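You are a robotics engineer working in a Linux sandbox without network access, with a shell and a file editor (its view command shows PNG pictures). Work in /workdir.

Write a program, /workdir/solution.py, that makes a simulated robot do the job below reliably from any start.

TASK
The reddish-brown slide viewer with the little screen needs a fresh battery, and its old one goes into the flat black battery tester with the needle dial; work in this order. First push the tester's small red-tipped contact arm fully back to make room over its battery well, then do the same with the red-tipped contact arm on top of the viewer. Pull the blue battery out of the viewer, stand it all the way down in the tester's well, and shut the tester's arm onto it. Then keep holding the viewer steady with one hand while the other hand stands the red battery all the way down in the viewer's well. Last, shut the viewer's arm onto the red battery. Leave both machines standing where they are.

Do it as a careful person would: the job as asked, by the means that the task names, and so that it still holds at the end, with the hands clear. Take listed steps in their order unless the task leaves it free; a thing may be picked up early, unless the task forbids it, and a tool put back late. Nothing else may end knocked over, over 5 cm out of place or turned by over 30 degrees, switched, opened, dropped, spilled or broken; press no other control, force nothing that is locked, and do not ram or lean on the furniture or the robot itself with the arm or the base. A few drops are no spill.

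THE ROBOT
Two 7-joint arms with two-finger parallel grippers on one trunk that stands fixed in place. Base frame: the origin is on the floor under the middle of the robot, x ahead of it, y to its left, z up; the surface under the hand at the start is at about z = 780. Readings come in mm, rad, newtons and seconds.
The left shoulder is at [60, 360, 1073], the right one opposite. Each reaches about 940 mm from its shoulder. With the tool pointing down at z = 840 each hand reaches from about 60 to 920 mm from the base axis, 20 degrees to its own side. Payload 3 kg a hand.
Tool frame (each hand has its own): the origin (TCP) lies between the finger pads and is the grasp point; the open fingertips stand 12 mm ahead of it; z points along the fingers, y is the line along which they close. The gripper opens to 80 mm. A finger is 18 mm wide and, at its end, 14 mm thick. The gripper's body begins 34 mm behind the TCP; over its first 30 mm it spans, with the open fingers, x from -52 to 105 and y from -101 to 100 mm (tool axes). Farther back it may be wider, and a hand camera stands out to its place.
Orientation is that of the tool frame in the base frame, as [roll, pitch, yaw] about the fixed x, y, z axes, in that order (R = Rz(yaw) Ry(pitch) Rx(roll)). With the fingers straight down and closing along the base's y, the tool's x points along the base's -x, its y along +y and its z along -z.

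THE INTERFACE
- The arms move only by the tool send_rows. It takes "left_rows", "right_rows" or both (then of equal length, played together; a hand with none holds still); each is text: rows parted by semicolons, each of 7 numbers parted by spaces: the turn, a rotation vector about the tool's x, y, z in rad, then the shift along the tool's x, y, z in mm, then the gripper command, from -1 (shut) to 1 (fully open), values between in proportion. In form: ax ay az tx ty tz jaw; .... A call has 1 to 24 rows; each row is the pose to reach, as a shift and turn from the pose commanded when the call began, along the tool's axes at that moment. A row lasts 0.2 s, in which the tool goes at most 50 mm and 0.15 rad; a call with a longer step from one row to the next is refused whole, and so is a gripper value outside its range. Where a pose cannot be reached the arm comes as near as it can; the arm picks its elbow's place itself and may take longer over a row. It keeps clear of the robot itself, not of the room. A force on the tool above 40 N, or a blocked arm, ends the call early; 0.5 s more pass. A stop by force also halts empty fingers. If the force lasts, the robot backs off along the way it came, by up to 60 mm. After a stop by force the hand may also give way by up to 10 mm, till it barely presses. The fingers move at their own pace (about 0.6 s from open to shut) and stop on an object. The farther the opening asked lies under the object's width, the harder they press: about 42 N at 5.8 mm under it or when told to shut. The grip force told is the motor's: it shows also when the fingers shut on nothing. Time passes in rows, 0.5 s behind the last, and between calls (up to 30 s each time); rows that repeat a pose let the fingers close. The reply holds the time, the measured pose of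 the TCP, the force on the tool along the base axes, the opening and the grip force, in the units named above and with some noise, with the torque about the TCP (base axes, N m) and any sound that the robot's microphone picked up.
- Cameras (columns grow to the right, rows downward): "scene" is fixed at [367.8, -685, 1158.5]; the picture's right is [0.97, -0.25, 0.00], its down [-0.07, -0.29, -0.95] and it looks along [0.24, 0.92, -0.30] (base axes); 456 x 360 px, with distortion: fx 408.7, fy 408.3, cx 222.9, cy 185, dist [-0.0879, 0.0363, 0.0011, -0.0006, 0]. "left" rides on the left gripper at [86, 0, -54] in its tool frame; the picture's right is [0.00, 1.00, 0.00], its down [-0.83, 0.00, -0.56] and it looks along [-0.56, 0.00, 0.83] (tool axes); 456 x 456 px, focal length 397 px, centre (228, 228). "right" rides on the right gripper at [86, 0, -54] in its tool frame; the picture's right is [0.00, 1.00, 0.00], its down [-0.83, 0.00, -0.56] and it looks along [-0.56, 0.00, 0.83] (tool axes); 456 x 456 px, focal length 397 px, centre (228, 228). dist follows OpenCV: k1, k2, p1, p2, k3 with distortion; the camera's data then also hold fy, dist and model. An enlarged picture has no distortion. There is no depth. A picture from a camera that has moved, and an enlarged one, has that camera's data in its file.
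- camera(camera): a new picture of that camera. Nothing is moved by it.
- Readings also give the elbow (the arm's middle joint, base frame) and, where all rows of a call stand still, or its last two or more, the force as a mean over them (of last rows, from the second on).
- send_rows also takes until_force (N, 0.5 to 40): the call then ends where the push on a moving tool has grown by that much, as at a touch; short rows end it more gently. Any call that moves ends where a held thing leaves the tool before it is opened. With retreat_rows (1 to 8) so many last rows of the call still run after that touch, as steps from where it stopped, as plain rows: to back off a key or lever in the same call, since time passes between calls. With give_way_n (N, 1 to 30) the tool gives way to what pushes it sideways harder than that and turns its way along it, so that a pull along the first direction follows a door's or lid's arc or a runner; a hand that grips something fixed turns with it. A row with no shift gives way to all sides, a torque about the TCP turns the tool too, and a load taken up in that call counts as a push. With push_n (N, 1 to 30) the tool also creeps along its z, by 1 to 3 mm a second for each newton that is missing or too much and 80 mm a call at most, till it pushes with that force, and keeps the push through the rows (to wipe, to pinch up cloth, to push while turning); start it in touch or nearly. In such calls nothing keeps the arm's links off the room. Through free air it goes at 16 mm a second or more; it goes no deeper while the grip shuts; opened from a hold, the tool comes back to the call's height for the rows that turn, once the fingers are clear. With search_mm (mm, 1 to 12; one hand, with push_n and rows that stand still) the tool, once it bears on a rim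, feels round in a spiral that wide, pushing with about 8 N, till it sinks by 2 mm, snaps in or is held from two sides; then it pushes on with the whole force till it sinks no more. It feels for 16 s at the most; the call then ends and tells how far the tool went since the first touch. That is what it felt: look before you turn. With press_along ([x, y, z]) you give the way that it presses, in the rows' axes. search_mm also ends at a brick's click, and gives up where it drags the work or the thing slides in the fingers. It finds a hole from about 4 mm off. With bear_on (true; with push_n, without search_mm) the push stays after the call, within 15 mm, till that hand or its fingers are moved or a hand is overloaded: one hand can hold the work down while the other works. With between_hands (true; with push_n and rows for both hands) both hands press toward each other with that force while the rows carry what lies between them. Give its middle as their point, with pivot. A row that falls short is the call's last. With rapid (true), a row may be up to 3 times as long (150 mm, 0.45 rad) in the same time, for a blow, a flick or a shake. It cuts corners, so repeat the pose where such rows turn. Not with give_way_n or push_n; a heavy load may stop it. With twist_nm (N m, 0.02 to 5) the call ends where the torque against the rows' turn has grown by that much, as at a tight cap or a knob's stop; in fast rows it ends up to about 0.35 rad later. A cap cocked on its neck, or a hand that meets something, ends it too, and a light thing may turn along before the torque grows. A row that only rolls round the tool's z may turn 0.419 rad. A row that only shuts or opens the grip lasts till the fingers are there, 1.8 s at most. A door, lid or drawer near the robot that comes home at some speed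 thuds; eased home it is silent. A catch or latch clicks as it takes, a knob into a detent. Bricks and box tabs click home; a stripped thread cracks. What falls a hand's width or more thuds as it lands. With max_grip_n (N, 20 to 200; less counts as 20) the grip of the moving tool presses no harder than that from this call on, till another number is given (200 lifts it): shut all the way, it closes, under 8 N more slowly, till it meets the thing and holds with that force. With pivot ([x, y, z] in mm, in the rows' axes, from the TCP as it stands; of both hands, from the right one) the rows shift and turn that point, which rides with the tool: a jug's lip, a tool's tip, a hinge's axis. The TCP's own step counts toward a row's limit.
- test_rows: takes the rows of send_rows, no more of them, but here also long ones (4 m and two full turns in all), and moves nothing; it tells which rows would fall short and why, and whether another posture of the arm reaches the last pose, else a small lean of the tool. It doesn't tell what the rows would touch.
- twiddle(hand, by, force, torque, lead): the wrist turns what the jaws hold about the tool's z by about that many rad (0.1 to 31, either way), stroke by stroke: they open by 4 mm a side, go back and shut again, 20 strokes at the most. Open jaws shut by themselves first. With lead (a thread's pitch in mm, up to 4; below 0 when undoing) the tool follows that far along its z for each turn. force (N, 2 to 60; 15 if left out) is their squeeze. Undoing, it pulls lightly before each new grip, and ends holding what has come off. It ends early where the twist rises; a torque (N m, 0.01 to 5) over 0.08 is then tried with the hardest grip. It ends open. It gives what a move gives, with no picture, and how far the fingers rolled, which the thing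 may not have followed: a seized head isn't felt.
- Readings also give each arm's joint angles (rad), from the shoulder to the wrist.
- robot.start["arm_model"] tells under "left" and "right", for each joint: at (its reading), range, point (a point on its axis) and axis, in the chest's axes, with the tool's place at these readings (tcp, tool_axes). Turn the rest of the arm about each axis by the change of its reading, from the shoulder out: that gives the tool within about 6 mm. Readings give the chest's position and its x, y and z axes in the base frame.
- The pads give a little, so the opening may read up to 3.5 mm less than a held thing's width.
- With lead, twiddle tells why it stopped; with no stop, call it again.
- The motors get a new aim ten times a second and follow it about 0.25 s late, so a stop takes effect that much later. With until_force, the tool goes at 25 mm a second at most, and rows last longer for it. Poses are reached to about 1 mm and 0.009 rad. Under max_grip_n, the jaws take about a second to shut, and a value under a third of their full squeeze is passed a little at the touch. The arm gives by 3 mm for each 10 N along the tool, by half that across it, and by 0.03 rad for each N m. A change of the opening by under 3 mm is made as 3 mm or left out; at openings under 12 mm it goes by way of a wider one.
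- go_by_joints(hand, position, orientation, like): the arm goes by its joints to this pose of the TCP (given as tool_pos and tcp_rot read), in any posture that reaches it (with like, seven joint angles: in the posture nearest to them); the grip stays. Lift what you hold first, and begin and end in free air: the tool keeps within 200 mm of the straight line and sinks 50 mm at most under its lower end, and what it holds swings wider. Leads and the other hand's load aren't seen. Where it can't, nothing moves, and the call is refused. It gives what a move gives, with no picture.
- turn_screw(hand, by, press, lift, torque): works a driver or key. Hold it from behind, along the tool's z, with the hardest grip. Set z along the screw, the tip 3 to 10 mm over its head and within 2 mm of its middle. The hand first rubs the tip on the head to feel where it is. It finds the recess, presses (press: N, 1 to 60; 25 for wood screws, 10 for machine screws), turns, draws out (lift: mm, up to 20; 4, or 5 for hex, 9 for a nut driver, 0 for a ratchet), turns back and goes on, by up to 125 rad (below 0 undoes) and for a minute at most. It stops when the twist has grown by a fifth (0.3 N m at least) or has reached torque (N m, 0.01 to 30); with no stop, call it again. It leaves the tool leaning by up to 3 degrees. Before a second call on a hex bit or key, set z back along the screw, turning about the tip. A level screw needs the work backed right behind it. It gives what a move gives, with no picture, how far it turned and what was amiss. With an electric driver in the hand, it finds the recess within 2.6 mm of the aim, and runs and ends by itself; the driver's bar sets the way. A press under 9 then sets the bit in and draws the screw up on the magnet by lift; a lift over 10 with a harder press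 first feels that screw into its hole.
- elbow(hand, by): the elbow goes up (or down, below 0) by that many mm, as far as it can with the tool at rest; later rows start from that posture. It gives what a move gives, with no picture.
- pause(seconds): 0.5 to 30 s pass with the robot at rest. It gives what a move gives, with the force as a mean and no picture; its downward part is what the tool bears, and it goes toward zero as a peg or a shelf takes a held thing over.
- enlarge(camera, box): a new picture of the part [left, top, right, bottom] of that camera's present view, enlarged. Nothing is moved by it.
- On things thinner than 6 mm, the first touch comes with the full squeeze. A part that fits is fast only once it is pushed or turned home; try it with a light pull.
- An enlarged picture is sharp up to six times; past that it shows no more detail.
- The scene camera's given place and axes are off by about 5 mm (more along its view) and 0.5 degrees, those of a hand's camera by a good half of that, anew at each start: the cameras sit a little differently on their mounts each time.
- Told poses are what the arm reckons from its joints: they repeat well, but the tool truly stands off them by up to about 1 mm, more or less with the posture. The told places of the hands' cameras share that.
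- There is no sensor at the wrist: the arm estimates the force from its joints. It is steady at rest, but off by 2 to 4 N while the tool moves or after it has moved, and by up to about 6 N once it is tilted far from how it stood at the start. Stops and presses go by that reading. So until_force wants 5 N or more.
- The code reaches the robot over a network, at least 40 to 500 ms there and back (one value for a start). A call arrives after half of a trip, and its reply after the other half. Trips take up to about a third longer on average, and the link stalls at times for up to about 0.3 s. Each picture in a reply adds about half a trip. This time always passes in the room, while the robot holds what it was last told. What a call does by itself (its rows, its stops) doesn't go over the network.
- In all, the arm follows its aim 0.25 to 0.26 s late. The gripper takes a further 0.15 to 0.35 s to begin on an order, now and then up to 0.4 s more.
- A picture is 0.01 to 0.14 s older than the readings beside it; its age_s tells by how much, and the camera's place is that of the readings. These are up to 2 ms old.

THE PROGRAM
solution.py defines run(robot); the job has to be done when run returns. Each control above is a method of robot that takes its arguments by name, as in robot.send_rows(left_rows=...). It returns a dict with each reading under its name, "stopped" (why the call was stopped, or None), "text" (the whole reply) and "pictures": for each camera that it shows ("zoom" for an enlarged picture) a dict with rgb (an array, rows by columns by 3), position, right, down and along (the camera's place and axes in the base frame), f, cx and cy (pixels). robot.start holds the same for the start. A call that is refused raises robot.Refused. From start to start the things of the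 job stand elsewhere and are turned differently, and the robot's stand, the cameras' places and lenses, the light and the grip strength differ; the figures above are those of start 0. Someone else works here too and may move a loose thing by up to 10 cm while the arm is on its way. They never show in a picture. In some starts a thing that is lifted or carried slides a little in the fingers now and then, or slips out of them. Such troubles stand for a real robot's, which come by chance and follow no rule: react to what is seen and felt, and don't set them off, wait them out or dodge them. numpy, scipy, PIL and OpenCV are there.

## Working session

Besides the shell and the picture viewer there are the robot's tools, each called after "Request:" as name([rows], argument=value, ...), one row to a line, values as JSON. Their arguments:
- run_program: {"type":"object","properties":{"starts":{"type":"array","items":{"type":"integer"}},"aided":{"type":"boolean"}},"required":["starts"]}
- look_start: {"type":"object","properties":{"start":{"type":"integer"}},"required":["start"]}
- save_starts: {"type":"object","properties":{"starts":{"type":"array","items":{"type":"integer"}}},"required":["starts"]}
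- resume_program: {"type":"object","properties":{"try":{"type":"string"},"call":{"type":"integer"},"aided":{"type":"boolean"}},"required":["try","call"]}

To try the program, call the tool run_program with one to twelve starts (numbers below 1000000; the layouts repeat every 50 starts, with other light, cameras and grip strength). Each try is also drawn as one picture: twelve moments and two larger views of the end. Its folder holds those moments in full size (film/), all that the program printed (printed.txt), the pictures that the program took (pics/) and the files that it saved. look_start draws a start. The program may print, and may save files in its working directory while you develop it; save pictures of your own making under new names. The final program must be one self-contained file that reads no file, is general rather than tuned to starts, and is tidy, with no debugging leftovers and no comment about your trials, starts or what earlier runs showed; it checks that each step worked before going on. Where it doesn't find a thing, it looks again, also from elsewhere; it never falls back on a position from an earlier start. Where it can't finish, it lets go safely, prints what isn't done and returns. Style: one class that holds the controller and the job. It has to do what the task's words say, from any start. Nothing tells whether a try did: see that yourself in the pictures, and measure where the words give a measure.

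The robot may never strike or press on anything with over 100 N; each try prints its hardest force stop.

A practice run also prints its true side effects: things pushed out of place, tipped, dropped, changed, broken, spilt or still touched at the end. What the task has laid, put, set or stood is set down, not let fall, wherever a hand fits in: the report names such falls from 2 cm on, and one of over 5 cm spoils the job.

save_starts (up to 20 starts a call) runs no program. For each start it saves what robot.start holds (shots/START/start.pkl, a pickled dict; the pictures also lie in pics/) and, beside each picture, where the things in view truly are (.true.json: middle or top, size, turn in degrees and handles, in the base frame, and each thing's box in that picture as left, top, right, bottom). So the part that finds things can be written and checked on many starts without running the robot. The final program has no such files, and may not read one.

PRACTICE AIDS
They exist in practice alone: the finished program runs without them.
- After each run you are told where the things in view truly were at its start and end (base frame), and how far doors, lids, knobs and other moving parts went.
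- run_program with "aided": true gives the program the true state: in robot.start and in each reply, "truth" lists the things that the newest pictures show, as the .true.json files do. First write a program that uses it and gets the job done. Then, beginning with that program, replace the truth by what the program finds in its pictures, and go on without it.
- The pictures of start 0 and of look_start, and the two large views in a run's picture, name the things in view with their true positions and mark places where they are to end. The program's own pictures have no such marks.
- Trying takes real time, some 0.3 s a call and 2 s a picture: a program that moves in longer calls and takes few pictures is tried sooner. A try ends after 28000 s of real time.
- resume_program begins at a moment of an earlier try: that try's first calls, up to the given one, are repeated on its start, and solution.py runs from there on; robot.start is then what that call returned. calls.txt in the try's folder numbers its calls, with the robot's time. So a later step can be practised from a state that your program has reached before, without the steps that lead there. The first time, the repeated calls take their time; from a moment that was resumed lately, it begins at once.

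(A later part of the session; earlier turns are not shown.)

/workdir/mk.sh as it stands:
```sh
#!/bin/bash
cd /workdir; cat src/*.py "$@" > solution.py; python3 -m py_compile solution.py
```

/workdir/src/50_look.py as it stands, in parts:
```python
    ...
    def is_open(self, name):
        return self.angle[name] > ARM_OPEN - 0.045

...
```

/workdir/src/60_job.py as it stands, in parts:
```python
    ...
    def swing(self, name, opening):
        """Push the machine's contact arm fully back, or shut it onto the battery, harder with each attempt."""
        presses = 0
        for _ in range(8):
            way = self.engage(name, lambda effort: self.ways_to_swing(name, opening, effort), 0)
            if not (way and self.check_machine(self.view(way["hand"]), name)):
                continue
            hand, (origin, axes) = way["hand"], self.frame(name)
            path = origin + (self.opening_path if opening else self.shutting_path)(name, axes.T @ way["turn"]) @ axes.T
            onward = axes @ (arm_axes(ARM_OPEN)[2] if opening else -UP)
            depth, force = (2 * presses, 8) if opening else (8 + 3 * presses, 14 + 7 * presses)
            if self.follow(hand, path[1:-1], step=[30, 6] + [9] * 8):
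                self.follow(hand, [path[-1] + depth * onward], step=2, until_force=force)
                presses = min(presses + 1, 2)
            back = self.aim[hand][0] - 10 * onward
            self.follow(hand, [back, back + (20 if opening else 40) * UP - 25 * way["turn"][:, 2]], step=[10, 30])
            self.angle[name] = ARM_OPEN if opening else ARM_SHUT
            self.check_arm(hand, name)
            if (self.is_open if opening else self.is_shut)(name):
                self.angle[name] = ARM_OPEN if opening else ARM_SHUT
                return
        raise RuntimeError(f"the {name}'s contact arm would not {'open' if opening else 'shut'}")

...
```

```bash
cd /workdir && cut -c1-200 runs/024_start80/log.txt | sed -n 44,135p
```

```text
  100  181  49   > hold way(left c7 lean1.04)
  114  201  57    STOP hold stopped in row 10 (left hand): the force on the tool changed by as much as was asked; the commanded pose now l short [0.121 0.156 -5.358] F [2.2, -1.1, 3.0]
  115  204  58   < hold way(left c7 lean1.04) -> True 
  119  215  61   = sight_machine #19 viewer fit(57 0.95 [436.5 -166.1 779.8 -3.075]) ERR 0.5 -0.1 -0.2 yaw -0.2
  126  231  65   = grasp right [436.5 -166.1 849.8 0.000 0.000] 955.42 -> None w 25.2
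  126  231  65  > insert right blue tester
  127  233  66   STOP rise stopped in row 1 (right hand): the held thing left the tool; the commanded pose is now the measured one short [0.700 0.200 49.8] F [1.5, -1.3, 3.0]
  127  233  66   LOST right
  133  241  68   > lower right blue tester
  133  241  69   < lower right blue tester -> False 
  133  241  69  < insert right blue tester -> False 
  133  241  69  > find_cell blue
  133  242  70   = sight_in_well #21 blue tester -> fit(34 0.11 [585.1 190.8 820.4 0.000 0.000]) ERR -37.9 84.8 15.4 tilt 0.0 TRUE 0
  133  242  70   = sight_in_well #21 blue viewer -> fit(0 0.00 [436.5 -167.1 849.8 0.000 0.000]) ERR 1.5 -0.1 -0.2 tilt 0.0 TRUE 0
  133  244  70   = seek_cell #21 blue -> fit(45 0.06 [566.0 280.8 845.2 0.000 0.000]) ERR -57.0 174.8 40.2 tilt 0.0 TRUE 0
  133  247  71   = sight_in_well #22 blue tester -> fit(0 0.00 [581.9 194.0 820.3 0.000 0.000]) ERR -41.1 88.0 15.3 tilt 0.0 TRUE 0
  133  247  71   = sight_in_well #22 blue viewer -> fit(24 0.50 [436.2 -167.9 849.9 0.000 0.000]) ERR 1.2 -0.9 -0.1 tilt 0.0 TRUE 0
  133  247  71  > pull viewer tester
  133  248  71   = pair_up viewer _ -> (way(right c1 lean0.15 g[0.150 3.142]), way(left c7 lean1.08)) 
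  133  248  71   > hold way(left c7 lean1.08)
  144  259  76    STOP hold stopped in row 10 (left hand): the force on the tool changed by as much as was asked; the commanded pose now l short [-0.240 0.320 -5.154] F [0.7, -1.1, 2.6]
  145  263  77   < hold way(left c7 lean1.08) -> True 
  148  269  80   = sight_machine #24 viewer fit(56 0.91 [436.3 -166.1 779.9 -3.076]) ERR 0.3 -0.1 -0.1 yaw -0.3
  154  285  84   = grasp right [436.3 -166.1 849.9 0.000 0.000] 955.34 -> None w 24.6
  154  285  84  > insert right blue tester
  156  289  85   SHORT rise [0.900 -1.200 6.700] F [0.3, -1.2, 0.8]
  163  301  87   > lower right blue tester
  163  302  88    = sight_machine #25 tester fit(151 0.98 [584.7 191.3 779.7 -1.581]) ERR -0.3 0.3 -0.3 yaw -0.6
  163  303  88    = sight_load #25 blue -> fit(57 0.85 [585.8 192.1 904.7 2.934 0.003]) ERR -0.2 0.1 -0.3 tilt 0.2 TRUE 1
  167  310  90    = sight_load #26 blue -> fit(32 0.52 [584.2 191.4 849.4 2.932 0.005]) ERR -0.8 0.4 -0.6 tilt 0.3 TRUE 1
  171  317  91    STOP lower stopped in row 13 (right hand): the force on the tool changed by as much as was asked; the commanded pose now  short [-0.153 -0.033 -4.582] F [-0.1, -0.8, 0.4]
  174  322  93    = release right 38.00 925.84 -> None 
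  174  322  93   < lower right blue tester -> True 
  174  323  94   = sight_machine #27 tester fit(127 0.99 [584.5 191.2 779.6 -1.581]) ERR -0.5 0.2 -0.4 yaw -0.6
  174  323  94   = sight_in_well #27 blue tester -> fit(29 0.62 [584.3 191.0 819.6 0.000 0.000]) ERR -0.7 -0.0 -0.4 tilt 0.0 TRUE 0
  174  323  94  < insert right blue tester -> True 
  174  323  94  > swing tester False
  174  323  94   = pair_up tester _ -> (way(right c1 lean0.31), way(left c8 lean1.21)) 
  174  323  94   > hold way(left c8 lean1.21)
  182  336  98    = sight_machine #28 tester fit(97 0.93 [583.4 190.7 779.7 -1.577]) ERR -1.6 -0.3 -0.3 yaw -0.4
  186  341 100    STOP hold stopped in row 9 (left hand): the force on the tool changed by as much as was asked; the commanded pose now li short [-0.332 0.176 -5.488] F [0.3, -2.4, 4.0]
  188  344 101   < hold way(left c8 lean1.21) -> True 
  195  361 105   = sight_machine #29 tester fit(110 0.99 [585.1 191.5 779.9 -1.580]) ERR 0.1 0.5 -0.1 yaw -0.5
  201  375 107   SHORT swing [-0.724 0.312 -5.411] F [1.7, -0.6, 8.9]
  202  379 108   SHORT swing [1.311 -0.681 6.311] F [1.5, 0.7, -0.3]
  202  380 109   = sight_machine #30 tester fit(115 0.99 [584.9 191.7 780.1 -1.580]) ERR -0.1 0.7 0.1 yaw 0.5
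  202  380 109   = sight_arm #30 tester -> fit(33 0.99 [605.3 191.5 845.1 0.015] tell 1.2) deg 0.8 TRUE 1.3
  204  384 110   SHORT rise [1.200 0.200 5.300] F [-0.2, -1.4, 0.9]
  211  391 112   = face tester 0.50 -> right 
  211  392 113   = sight_machine #31 tester fit(116 0.98 [583.7 192.4 779.9 -1.579]) ERR -1.3 1.4 -0.1 yaw 0.5
  211  392 113   = sight_arm #31 tester -> fit(36 0.81 [604.1 192.2 844.9 0.036] tell 3.3) deg 2.1 TRUE 1.4
  211  392 113  > pick red viewer
  211  392 113   = pair_up viewer _ -> (way(right c2 lean0.15 g[0.150 3.142]), way(left c7 lean1.07)) 
  216  400 116   = sight_loose #32 red [622.2 105.8 805.5 0.000 0.000] -> fit(68 0.83 [623.1 105.4 805.3 0.000 0.000]) ERR 0.1 -0.6 0.3 tilt 0.0 TRUE 0
  219  404 118   = sight_loose #33 red [623.1 105.4 805.3 0.000 0.000] -> fit(68 0.79 [623.3 105.7 805.0 0.000 0.000]) ERR 0.3 -0.3 0.0 tilt 0.0 TRUE 0
  222  408 120   = sight_loose #34 red [623.3 105.7 805.0 0.000 0.000] -> fit(68 0.65 [623.5 105.9 804.9 0.000 0.000]) ERR 0.5 -0.1 -0.1 tilt 0.0 TRUE 0
  226  414 122    STOP rise stopped in row 6 (right hand): the held thing left the tool; the commanded pose is now the measured one short [-0.041 0.017 24.8] F [-0.9, 0.4, -2.2]
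  226  414 122    LOST right
  227  416 123   = grasp right [623.5 105.9 804.9 0.000 0.000] 911.00 -> None w 0.0
  227  416 123  > find_cell red
  227  417 124   = sight_in_well #35 red viewer -> fit(0 0.00 [438.3 -164.1 849.9 0.000 0.000]) ERR -145.7 -274.1 56.9 tilt 0.0 TRUE 90
  227  419 124   = seek_cell #35 red -> fit(44 0.13 [554.0 262.5 845.0 0.000 0.000]) ERR -31.0 71.5 25.0 tilt 0.0 TRUE 0
  227  422 125   = sight_in_well #36 red viewer -> fit(0 0.00 [434.3 -167.1 849.9 0.000 0.000]) ERR -149.7 -277.1 56.9 tilt 0.0 TRUE 90
  227  424 125   = seek_cell #36 red -> fit(63 0.80 [583.8 110.3 792.5 3.026 1.571]) ERR -0.2 0.3 -0.5 tilt 90.0 TRUE 90
  227  424 125  > pick red viewer
  241  440 129   = sight_loose #37 red [583.8 110.3 792.5 3.026 1.571] -> fit(63 0.81 [583.1 108.8 792.0 3.033 1.571]) ERR -0.9 -1.2 -1.0 tilt 90.0 TRUE 90
  244  444 131   = sight_loose #38 red [583.1 108.8 792.0 3.033 1.571] -> fit(65 0.84 [583.0 109.0 791.4 3.030 1.571]) ERR -1.0 -1.0 -1.6 tilt 90.0 TRUE 90
  246  448 133   = sight_loose #39 red [583.0 109.0 791.4 3.030 1.571] -> fit(67 0.87 [582.8 109.0 791.3 3.033 1.571]) ERR -1.2 -1.0 -1.7 tilt 90.0 TRUE 90
  250  454 135   = grasp left [582.8 109.0 791.3 3.033 1.571] 881.54 -> None w 24.6
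  250  454 135  > insert left red viewer
  250  454 135   = pair_up viewer _ -> (way(left c13 lean0.68 g[0.676 0.000]), way(right c6 lean1.01)) 
  256  465 137   > hold way(right c6 lean1.01)
  264  479 141    STOP hold stopped in row 10 (right hand): the force on the tool changed by as much as was asked; the commanded pose now  short [-0.550 -0.299 -5.412] F [0.4, 2.1, 0.0]
  266  482 142   < hold way(right c6 lean1.01) -> True 
  266  484 143   > lower left red viewer
  266  485 144    = sight_machine #41 viewer fit(91 0.96 [436.1 -169.0 779.4 -3.068]) ERR 0.1 -3.0 -0.6 yaw 0.2
  266  486 144    = sight_load #41 red -> fit(58 0.76 [435.7 -166.4 931.8 -1.340 -0.004]) ERR -0.3 -2.4 0.8 tilt -0.2 TRUE 1
  270  497 146    = sight_load #42 red -> fit(55 0.87 [435.6 -169.0 884.9 -1.340 -0.004]) ERR -0.4 -2.0 -0.1 tilt -0.2 TRUE 1
  274  507 147    STOP lower stopped in row 14 (left hand): the force on the tool changed by as much as was asked; the commanded pose now l short [0.241 0.113 -5.244] F [0.3, -1.0, 2.0]
  278  515 149    = release left 38.00 952.12 -> None 
  278  515 149   < lower left red viewer -> True 
  278  515 150   = sight_machine #43 viewer fit(65 0.92 [435.9 -168.2 779.9 -3.069]) ERR -0.1 -2.2 -0.1 yaw 0.1
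  278  515 150   = sight_in_well #43 red viewer -> fit(38 0.79 [435.6 -169.0 850.1 0.000 0.000]) ERR -0.4 -2.0 0.1 tilt 0.0 TRUE 0
  278  515 150  < insert left red viewer -> True 
  278  515 150  > swing viewer False
  278  516 150   = pair_up viewer _ -> (way(right c0 lean0.20), way(left c6 lean1.01)) 
  280  520 151   SHORT rise [2.100 0.300 6.100] F [1.9, 0.5, -1.0]
  280  520 151   > hold way(left c6 lean1.01)
  294  537 159    STOP hold stopped in row 10 (left hand): the force on the tool changed by as much as was asked; the commanded pose now l short [-0.407 -0.103 -5.428] F [1.0, -0.8, 0.6]
  296  540 160   < hold way(left c6 lean1.01) -> True 
  298  544 162   = sight_machine #45 viewer fit(58 0.97 [436.1 -165.8 779.9 -3.075]) ERR 0.1 0.2 -0.1 yaw -0.2
  305  558 164   STOP swing stopped in row 8 (right hand): the force on the tool changed by as much as was asked; the commanded pose now l short [0.212 0.492 -6.229] F [-1.1, -0.8, 2.9]
```

```bash
cd /workdir && grep -h "sight_arm" runs/01[34]_*/log.txt runs/022_*/log.txt runs/024_*/log.txt | python3 -c "
import sys,re,numpy as np
R=[]
for l in sys.stdin:
    m=re.search(r'(tester|viewer) -> fit\((\d+) ([\d.]+).*tell ([\d.]+)\) deg (\S+) TRUE (\S+)',l)
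    if m and float(m[6])>50: R.append((float(m[5]),float(m[6]),float(m[3]),float(m[4])))
R=np.array(R);print(len(R));print(np.sort(R[:,0]));print(np.sort(R[:,1])[:10])
"; grep -c "STOP swing" runs/022_*/log.txt runs/024_*/log.txt | tr '\n' ' '
```

```text
80
[ 97.7  98.8  98.9  99.   99.   99.   99.2  99.2  99.3  99.3  99.4  99.5
  99.5  99.5  99.5  99.5  99.6  99.7  99.7  99.7  99.8  99.8  99.8  99.8
  99.8  99.8  99.8  99.9  99.9  99.9  99.9  99.9  99.9 100.  100.  100.
 100.  100.  100.1 100.1 100.1 100.2 100.2 100.2 100.2 100.2 100.2 100.2
 100.2 100.3 100.4 100.4 100.4 100.4 100.4 100.4 100.4 100.4 100.4 100.4
 100.5 100.5 100.5 100.5 100.6 100.6 100.6 100.6 100.7 100.7 100.7 100.7
 100.7 100.8 100.8 100.8 100.8 101.1 101.1 101.2]
[ 97.2  99.3  99.9 100.  100.  100.  100.  100.  100.  100. ]
runs/022_start53/log.txt:0 runs/022_start54/log.txt:0 runs/022_start63/log.txt:0 runs/022_start64/log.txt:0 runs/022_start65/log.txt:0 runs/022_start66/log.txt:0 runs/022_start67/log.txt:1 runs/022_start71/log.txt:0 runs/022_start73/log.txt:0 runs/022_start75/log.txt:0 runs/022_start76/log.txt:1 runs/022_start79/log.txt:1 runs/024_start111/log.txt:1 runs/024_start56/log.txt:1 runs/024_start57/log.txt:0 runs/024_start58/log.txt:0 runs/024_start59/log.txt:0 runs/024_start80/log.txt:1 runs/024_start81/log.txt:0 runs/024_start82/log.txt:0 runs/024_start83/log.txt:0 runs/024_start84/log.txt:1 runs/024_start86/log.txt:0 runs/024_start88/log.txt:0 
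```

```bash
cd /workdir && cat dev/mkresume.py; ls runs/024_start88 | head -60; grep -n "is_open" src/*.py
```

```text
# usage: mkresume.py view.pkl 'python code using b' > overlay
import sys,pickle,base64
d=pickle.load(open(sys.argv[1],'rb'));S=pickle.load(open('/workdir/shots/0/start.pkl','rb'))
me={k:v for k,v in d['me'].items()}
blob=base64.b64encode(pickle.dumps(dict(arm_model=S['arm_model'],me=me))).decode()
print(open('/workdir/dev/aid.py').read())
print(f'''
import base64
def run(robot):
    D=pickle.loads(base64.b64decode("{blob}"))
    class W:
        start=dict(robot.start,arm_model=D['arm_model'])
        def __getattr__(s,k): return getattr(robot,k)
    b=BatterySwap(W())
    for k,v in D['me'].items(): setattr(b,k,v)
    for h in HANDS: b.jaw[h]=-1 if b.carried[h] else b.state[h+'_gripper_width']/40-1
'''+''.join('    '+l+'\n' for l in sys.argv[2].split('\n')))
01_left_looks.pkl
02_right_looks.pkl
03_right_looks.pkl
04_left_looks.pkl
05_right_looks.pkl
06_left_calibrate.pkl
07_left_calibrate.pkl
08_left_calibrate.pkl
09_right_calibrate.pkl
10_right_calibrate.pkl
11_right_calibrate.pkl
12_right_survey.pkl
13_left_hold.pkl
14_right_swing.pkl
15_right_check_arm.pkl
16_right_hold.pkl
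17_left_swing.pkl
18_left_check_arm.pkl
19_right_hold.pkl
20_left_pull.pkl
21_left_lower.pkl
22_left_lower.pkl
23_left_insert.pkl
24_left_hold.pkl
25_right_swing.pkl
26_right_check_arm.pkl
27_right_check_arm.pkl
28_left_pick.pkl
29_left_pick.pkl
30_left_pick.pkl
31_right_hold.pkl
32_left_lower.pkl
33_left_lower.pkl
34_left_insert.pkl
35_left_swing.pkl
36_left_check_arm.pkl
37_left_check_arm.pkl
calls.txt
film
film.png
log.txt
pics
printed.txt
solution.py
src/50_look.py:26:            hand = self.is_open(name) and not self.loaded[name] and self.face(name, 0.2)
src/50_look.py:48:                if self.is_open(name) and not self.loaded[name] and self.in_well(view, colour, name):
src/50_look.py:116:    def is_open(self, name):
src/60_job.py:40:            if (self.is_open if opening else self.is_shut)(name):
src/60_job.py:164:            if not self.is_open(name):
```

```bash
cd /workdir && cp -r src src_v5 && sed -i 's/return self.angle\[name\] > ARM_OPEN - 0.045/return self.angle[name] > ARM_OPEN - 0.028/' src/50_look.py && sed -i 's/depth, force = (2 \* presses, 8) if opening/depth, force = (1 + 2 * presses, 8) if opening/' src/60_job.py && diff -r src src_v5; python3 dev/mkresume.py runs/024_start88/19_right_hold.pkl "b.angle['viewer']=np.radians(97.7)
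b.aim={h:b.tool(h) for h in HANDS}
b.holding=dict(hand='right',name='viewer',cost=0,balls=b.present_balls('right')[0],radii=b.present_balls('right')[1])
b.swing('viewer',True)
print(np.degrees(b.angle['viewer']))
b.stand_clear('blue')" > /tmp/ov.py && ./mk.sh /tmp/ov.py
```

```text
diff -r src/50_look.py src_v5/50_look.py
117c117
<         return self.angle[name] > ARM_OPEN - 0.028
---
>         return self.angle[name] > ARM_OPEN - 0.045
diff -r src/60_job.py src_v5/60_job.py
32c32
<             depth, force = (1 + 2 * presses, 8) if opening else (8 + 3 * presses, 14 + 7 * presses)
---
>             depth, force = (2 * presses, 8) if opening else (8 + 3 * presses, 14 + 7 * presses)
```

Request:
resume_program(try="024_start88", call=50, aided=true)

```text
start 88: the program crashed; ended at 94 s after 0 calls; force stops 0; side effects: viewer is still touched; picture: runs/025_start88/film.png
truly, at the start (base frame, mm): tester contact arm middle [577.0, 90.0, 846.0], turned to -0.0 degrees (shut 0.0, open 100.0); viewer contact arm middle [611.0, -125.0, 877.0], turned to 1.8 degrees (shut 0.0, open 100.0); battery middle [608.0, -131.0, 850.0], turned -26.0 degrees; tester well top [585.0, 90.0, 795.0], turned -90.0 degrees; slide viewer middle [652.0, -133.0, 827.0], turned 154.0 degrees; battery middle [470.0, -117.0, 805.0], turned -22.0 degrees; viewer battery well top [608.0, -131.0, 825.0], turned 154.0 degrees; test key middle [560.0, 152.0, 824.0], slid to -0.0 (shut 0.0, open 4.0); battery tester middle [580.0, 130.0, 812.0], turned -90.0 degrees; rechargeable battery middle [800.0, -390.0, 805.0], turned -71.0 degrees; rechargeable battery middle [800.0, -435.0, 805.0], turned -180.0 degrees; battery middle [800.0, -480.0, 805.0], turned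 -157.0 degrees; book plate middle [722.0, 285.0, 780.0], turned -88.0 degrees; staple strip middle [865.0, -350.0, 783.0], turned -76.0 degrees; sorting table middle drawer middle [611.0, -250.0, 683.0], slid to 0.0 (shut 0.0, open 288.0); staple strip middle [865.0, -315.0, 783.0], turned -83.0 degrees
truly, at the end (base frame, mm): viewer contact arm middle [599.0, -155.0, 903.0], turned to 97.2 degrees (shut 0.0, open 100.0); battery middle [610.0, -133.0, 850.0], turned -26.0 degrees; slide viewer middle [655.0, -135.0, 827.0], turned 154.0 degrees; battery middle [470.0, -117.0, 805.0], turned -22.0 degrees; viewer battery well top [610.0, -133.0, 825.0], turned 154.0 degrees; viewer switch middle [642.0, -71.0, 816.0], turned to 0.0 degrees (shut 0.0, open 60.0); rubber stamp middle [875.0, -170.0, 819.0], turned -90.0 degrees; sorting table middle drawer middle [611.0, -250.0, 683.0], slid to 0.0 (shut 0.0, open 288.0); staple strip middle [865.0, -280.0, 783.0], turned -90.0 degrees; old statement middle [722.0, 110.0, 780.0], turned -92.0 degrees; staple strip middle [865.0, -315.0, 783.0], turned -83.0 degrees; battery tester middle [580.0, 131.0, 812.0], turned -90.0 degrees; rechargeable battery middle [800.0, -390.0, 805.0], turned -71.0 degrees; staple strip middle [865.0, -350.0, 783.0], turned -76.0 degrees; seal press middle [1045.0, -60.0, 817.0], turned -85.0 degrees; desk stapler middle [1042.0, -261.0, 811.0], turned -94.0 degrees
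truly, parts that move: tester contact arm turns from 0 (shut) to 100 (open) degrees: -0 at the start, -0 to 100 on the way, 100 at the end; viewer contact arm turns from 0 (shut) to 100 (open) degrees: 1.8 at the start, 1.5 to 97.2 on the way, 97.2 at the end; test key slides from 0 (shut) to 4 (open) mm: -0 at the start, -0 to -0 on the way, -0 at the end; sorting table middle drawer slides from 0 (shut) to 288 (open) mm: 0 at the start, 0 to 0 on the way, 0 at the end; tare key slides from 0 (shut) to 4 (open) mm: -0 at the start, -0 to -0 on the way, -0 at the end; sorting table left drawer slides from 0 (shut) to 288 (open) mm: 0 at the start, 0 to 0 on the way, 0 at the end; viewer switch turns from 0 (shut) to 60 (open) degrees: 0 at the start, 0 to 0 on the way, 0 at the end
Traceback (most recent call last):
  File "solution.py", line 1407, in run
    b.swing('viewer',True)
    ~~~~~~~^^^^^^^^^^^^^^^
  File "solution.py", line 1323, in g
    try: r=f(self,*a,**k)
           ~^^^^^^^^^^^^^
  File "solution.py", line 1107, in swing
    way = self.engage(name, lambda effort: self.ways_to_swing(name, opening, effort), 0)
  File "solution.py", line 1088, in engage
    way, hold = self.pair_up(name, ways_for) if steady else (next(iter(cheapest(ways_for(2))), None), None)
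                ~~~~~~~~~~~~^^^^^^^^^^^^^^^^
  File "solution.py", line 1325, in g
    if not enter or r is not None or extra: log(self,'<' if enter else '=',name,*map(fmt,a),'->',fmt(r),extra(self,r,*a) if extra else '')
                                                                                                 ~~~^^^
  File "solution.py", line 1312, in fmt
    if isinstance(v,(tuple,list)): return '('+', '.join(map(fmt,v[:4]))+')'
                                              ~~~~~~~~~^^^^^^^^^^^^^^^^
  File "solution.py", line 1309, in fmt
    if 'cost' in v: return 'way(%s c%.0f lean%.2f%s)'%(v['hand'],v['cost'],np.arccos(-v['turn'][2,2]),' g%s'%fmt(v['grip']) if 'grip' in v else '')
                                                                                      ~^^^^^^^^
KeyError: 'turn'
```

```bash
cd /workdir && sed -i "s/b.holding=dict(hand='right',/b.holding=dict(turn=b.tool('right')[1],hand='right',/" /tmp/ov.py && ./mk.sh /tmp/ov.py
```

```text
(no output)
```

Request:
resume_program(try="024_start88", call=50, aided=true)

```text
start 88: the program ran to its end; ended at 113 s after 10 calls; force stops 0; side effects: none; picture: runs/026_start88/film.png
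truly, at the start (base frame, mm): tester contact arm middle [577.0, 90.0, 846.0], turned to -0.0 degrees (shut 0.0, open 100.0); viewer contact arm middle [611.0, -125.0, 877.0], turned to 1.8 degrees (shut 0.0, open 100.0); battery middle [608.0, -131.0, 850.0], turned -26.0 degrees; tester well top [585.0, 90.0, 795.0], turned -90.0 degrees; slide viewer middle [652.0, -133.0, 827.0], turned 154.0 degrees; battery middle [470.0, -117.0, 805.0], turned -22.0 degrees; viewer battery well top [608.0, -131.0, 825.0], turned 154.0 degrees; test key middle [560.0, 152.0, 824.0], slid to -0.0 (shut 0.0, open 4.0); battery tester middle [580.0, 130.0, 812.0], turned -90.0 degrees; rechargeable battery middle [800.0, -390.0, 805.0], turned -71.0 degrees; rechargeable battery middle [800.0, -435.0, 805.0], turned -180.0 degrees; battery middle [800.0, -480.0, 805.0], turned -157.0 degrees; book plate middle [722.0, 285.0, 780.0], turned -88.0 degrees; staple strip middle [865.0, -350.0, 783.0], turned -76.0 degrees; sorting table middle drawer middle [611.0, -250.0, 683.0], slid to 0.0 (shut 0.0, open 288.0); staple strip middle [865.0, -315.0, 783.0], turned -83.0 degrees
truly, at the end (base frame, mm): tester contact arm middle [612.0, 91.0, 873.0], turned to 100.0 degrees (shut 0.0, open 100.0); viewer contact arm middle [599.0, -157.0, 903.0], turned to 100.0 degrees (shut 0.0, open 100.0); battery middle [610.0, -133.0, 850.0], turned -25.0 degrees; tester well top [585.0, 91.0, 795.0], turned -90.0 degrees; slide viewer middle [654.0, -135.0, 827.0], turned 155.0 degrees; battery middle [470.0, -117.0, 805.0], turned -22.0 degrees; viewer battery well top [610.0, -134.0, 825.0], turned 155.0 degrees; stamp pad middle [550.0, 500.0, 787.0], turned 90.0 degrees; tare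 key middle [702.0, 436.0, 805.0], slid to -0.0 (shut 0.0, open 4.0); test key middle [560.0, 153.0, 824.0], slid to -0.0 (shut 0.0, open 4.0)
truly, parts that move: tester contact arm turns from 0 (shut) to 100 (open) degrees: -0 at the start, -0 to 100 on the way, 100 at the end; viewer contact arm turns from 0 (shut) to 100 (open) degrees: 1.8 at the start, 1.8 to 100 on the way, 100 at the end; test key slides from 0 (shut) to 4 (open) mm: -0 at the start, -0 to -0 on the way, -0 at the end; sorting table middle drawer slides from 0 (shut) to 288 (open) mm: 0 at the start, 0 to 0 on the way, 0 at the end; viewer switch turns from 0 (shut) to 60 (open) degrees: 0 at the start, 0 to 0 on the way, 0 at the end; desk stapler lever turns from 0 (shut) to 36 (open) degrees: -0 at the start, -0 to -0 on the way, -0 at the end; sorting table left drawer slides from 0 (shut) to 288 (open) mm: 0 at the start, 0 to 0 on the way, 0 at the end; tare key slides from 0 (shut) to 4 (open) mm: -0 at the start, -0 to -0 on the way, -0 at the end
100.0
```

```bash
cd /workdir && ./mk.sh dev/aid.py && awk 'length>120' src/*.py | wc -l
```

```text
0
```

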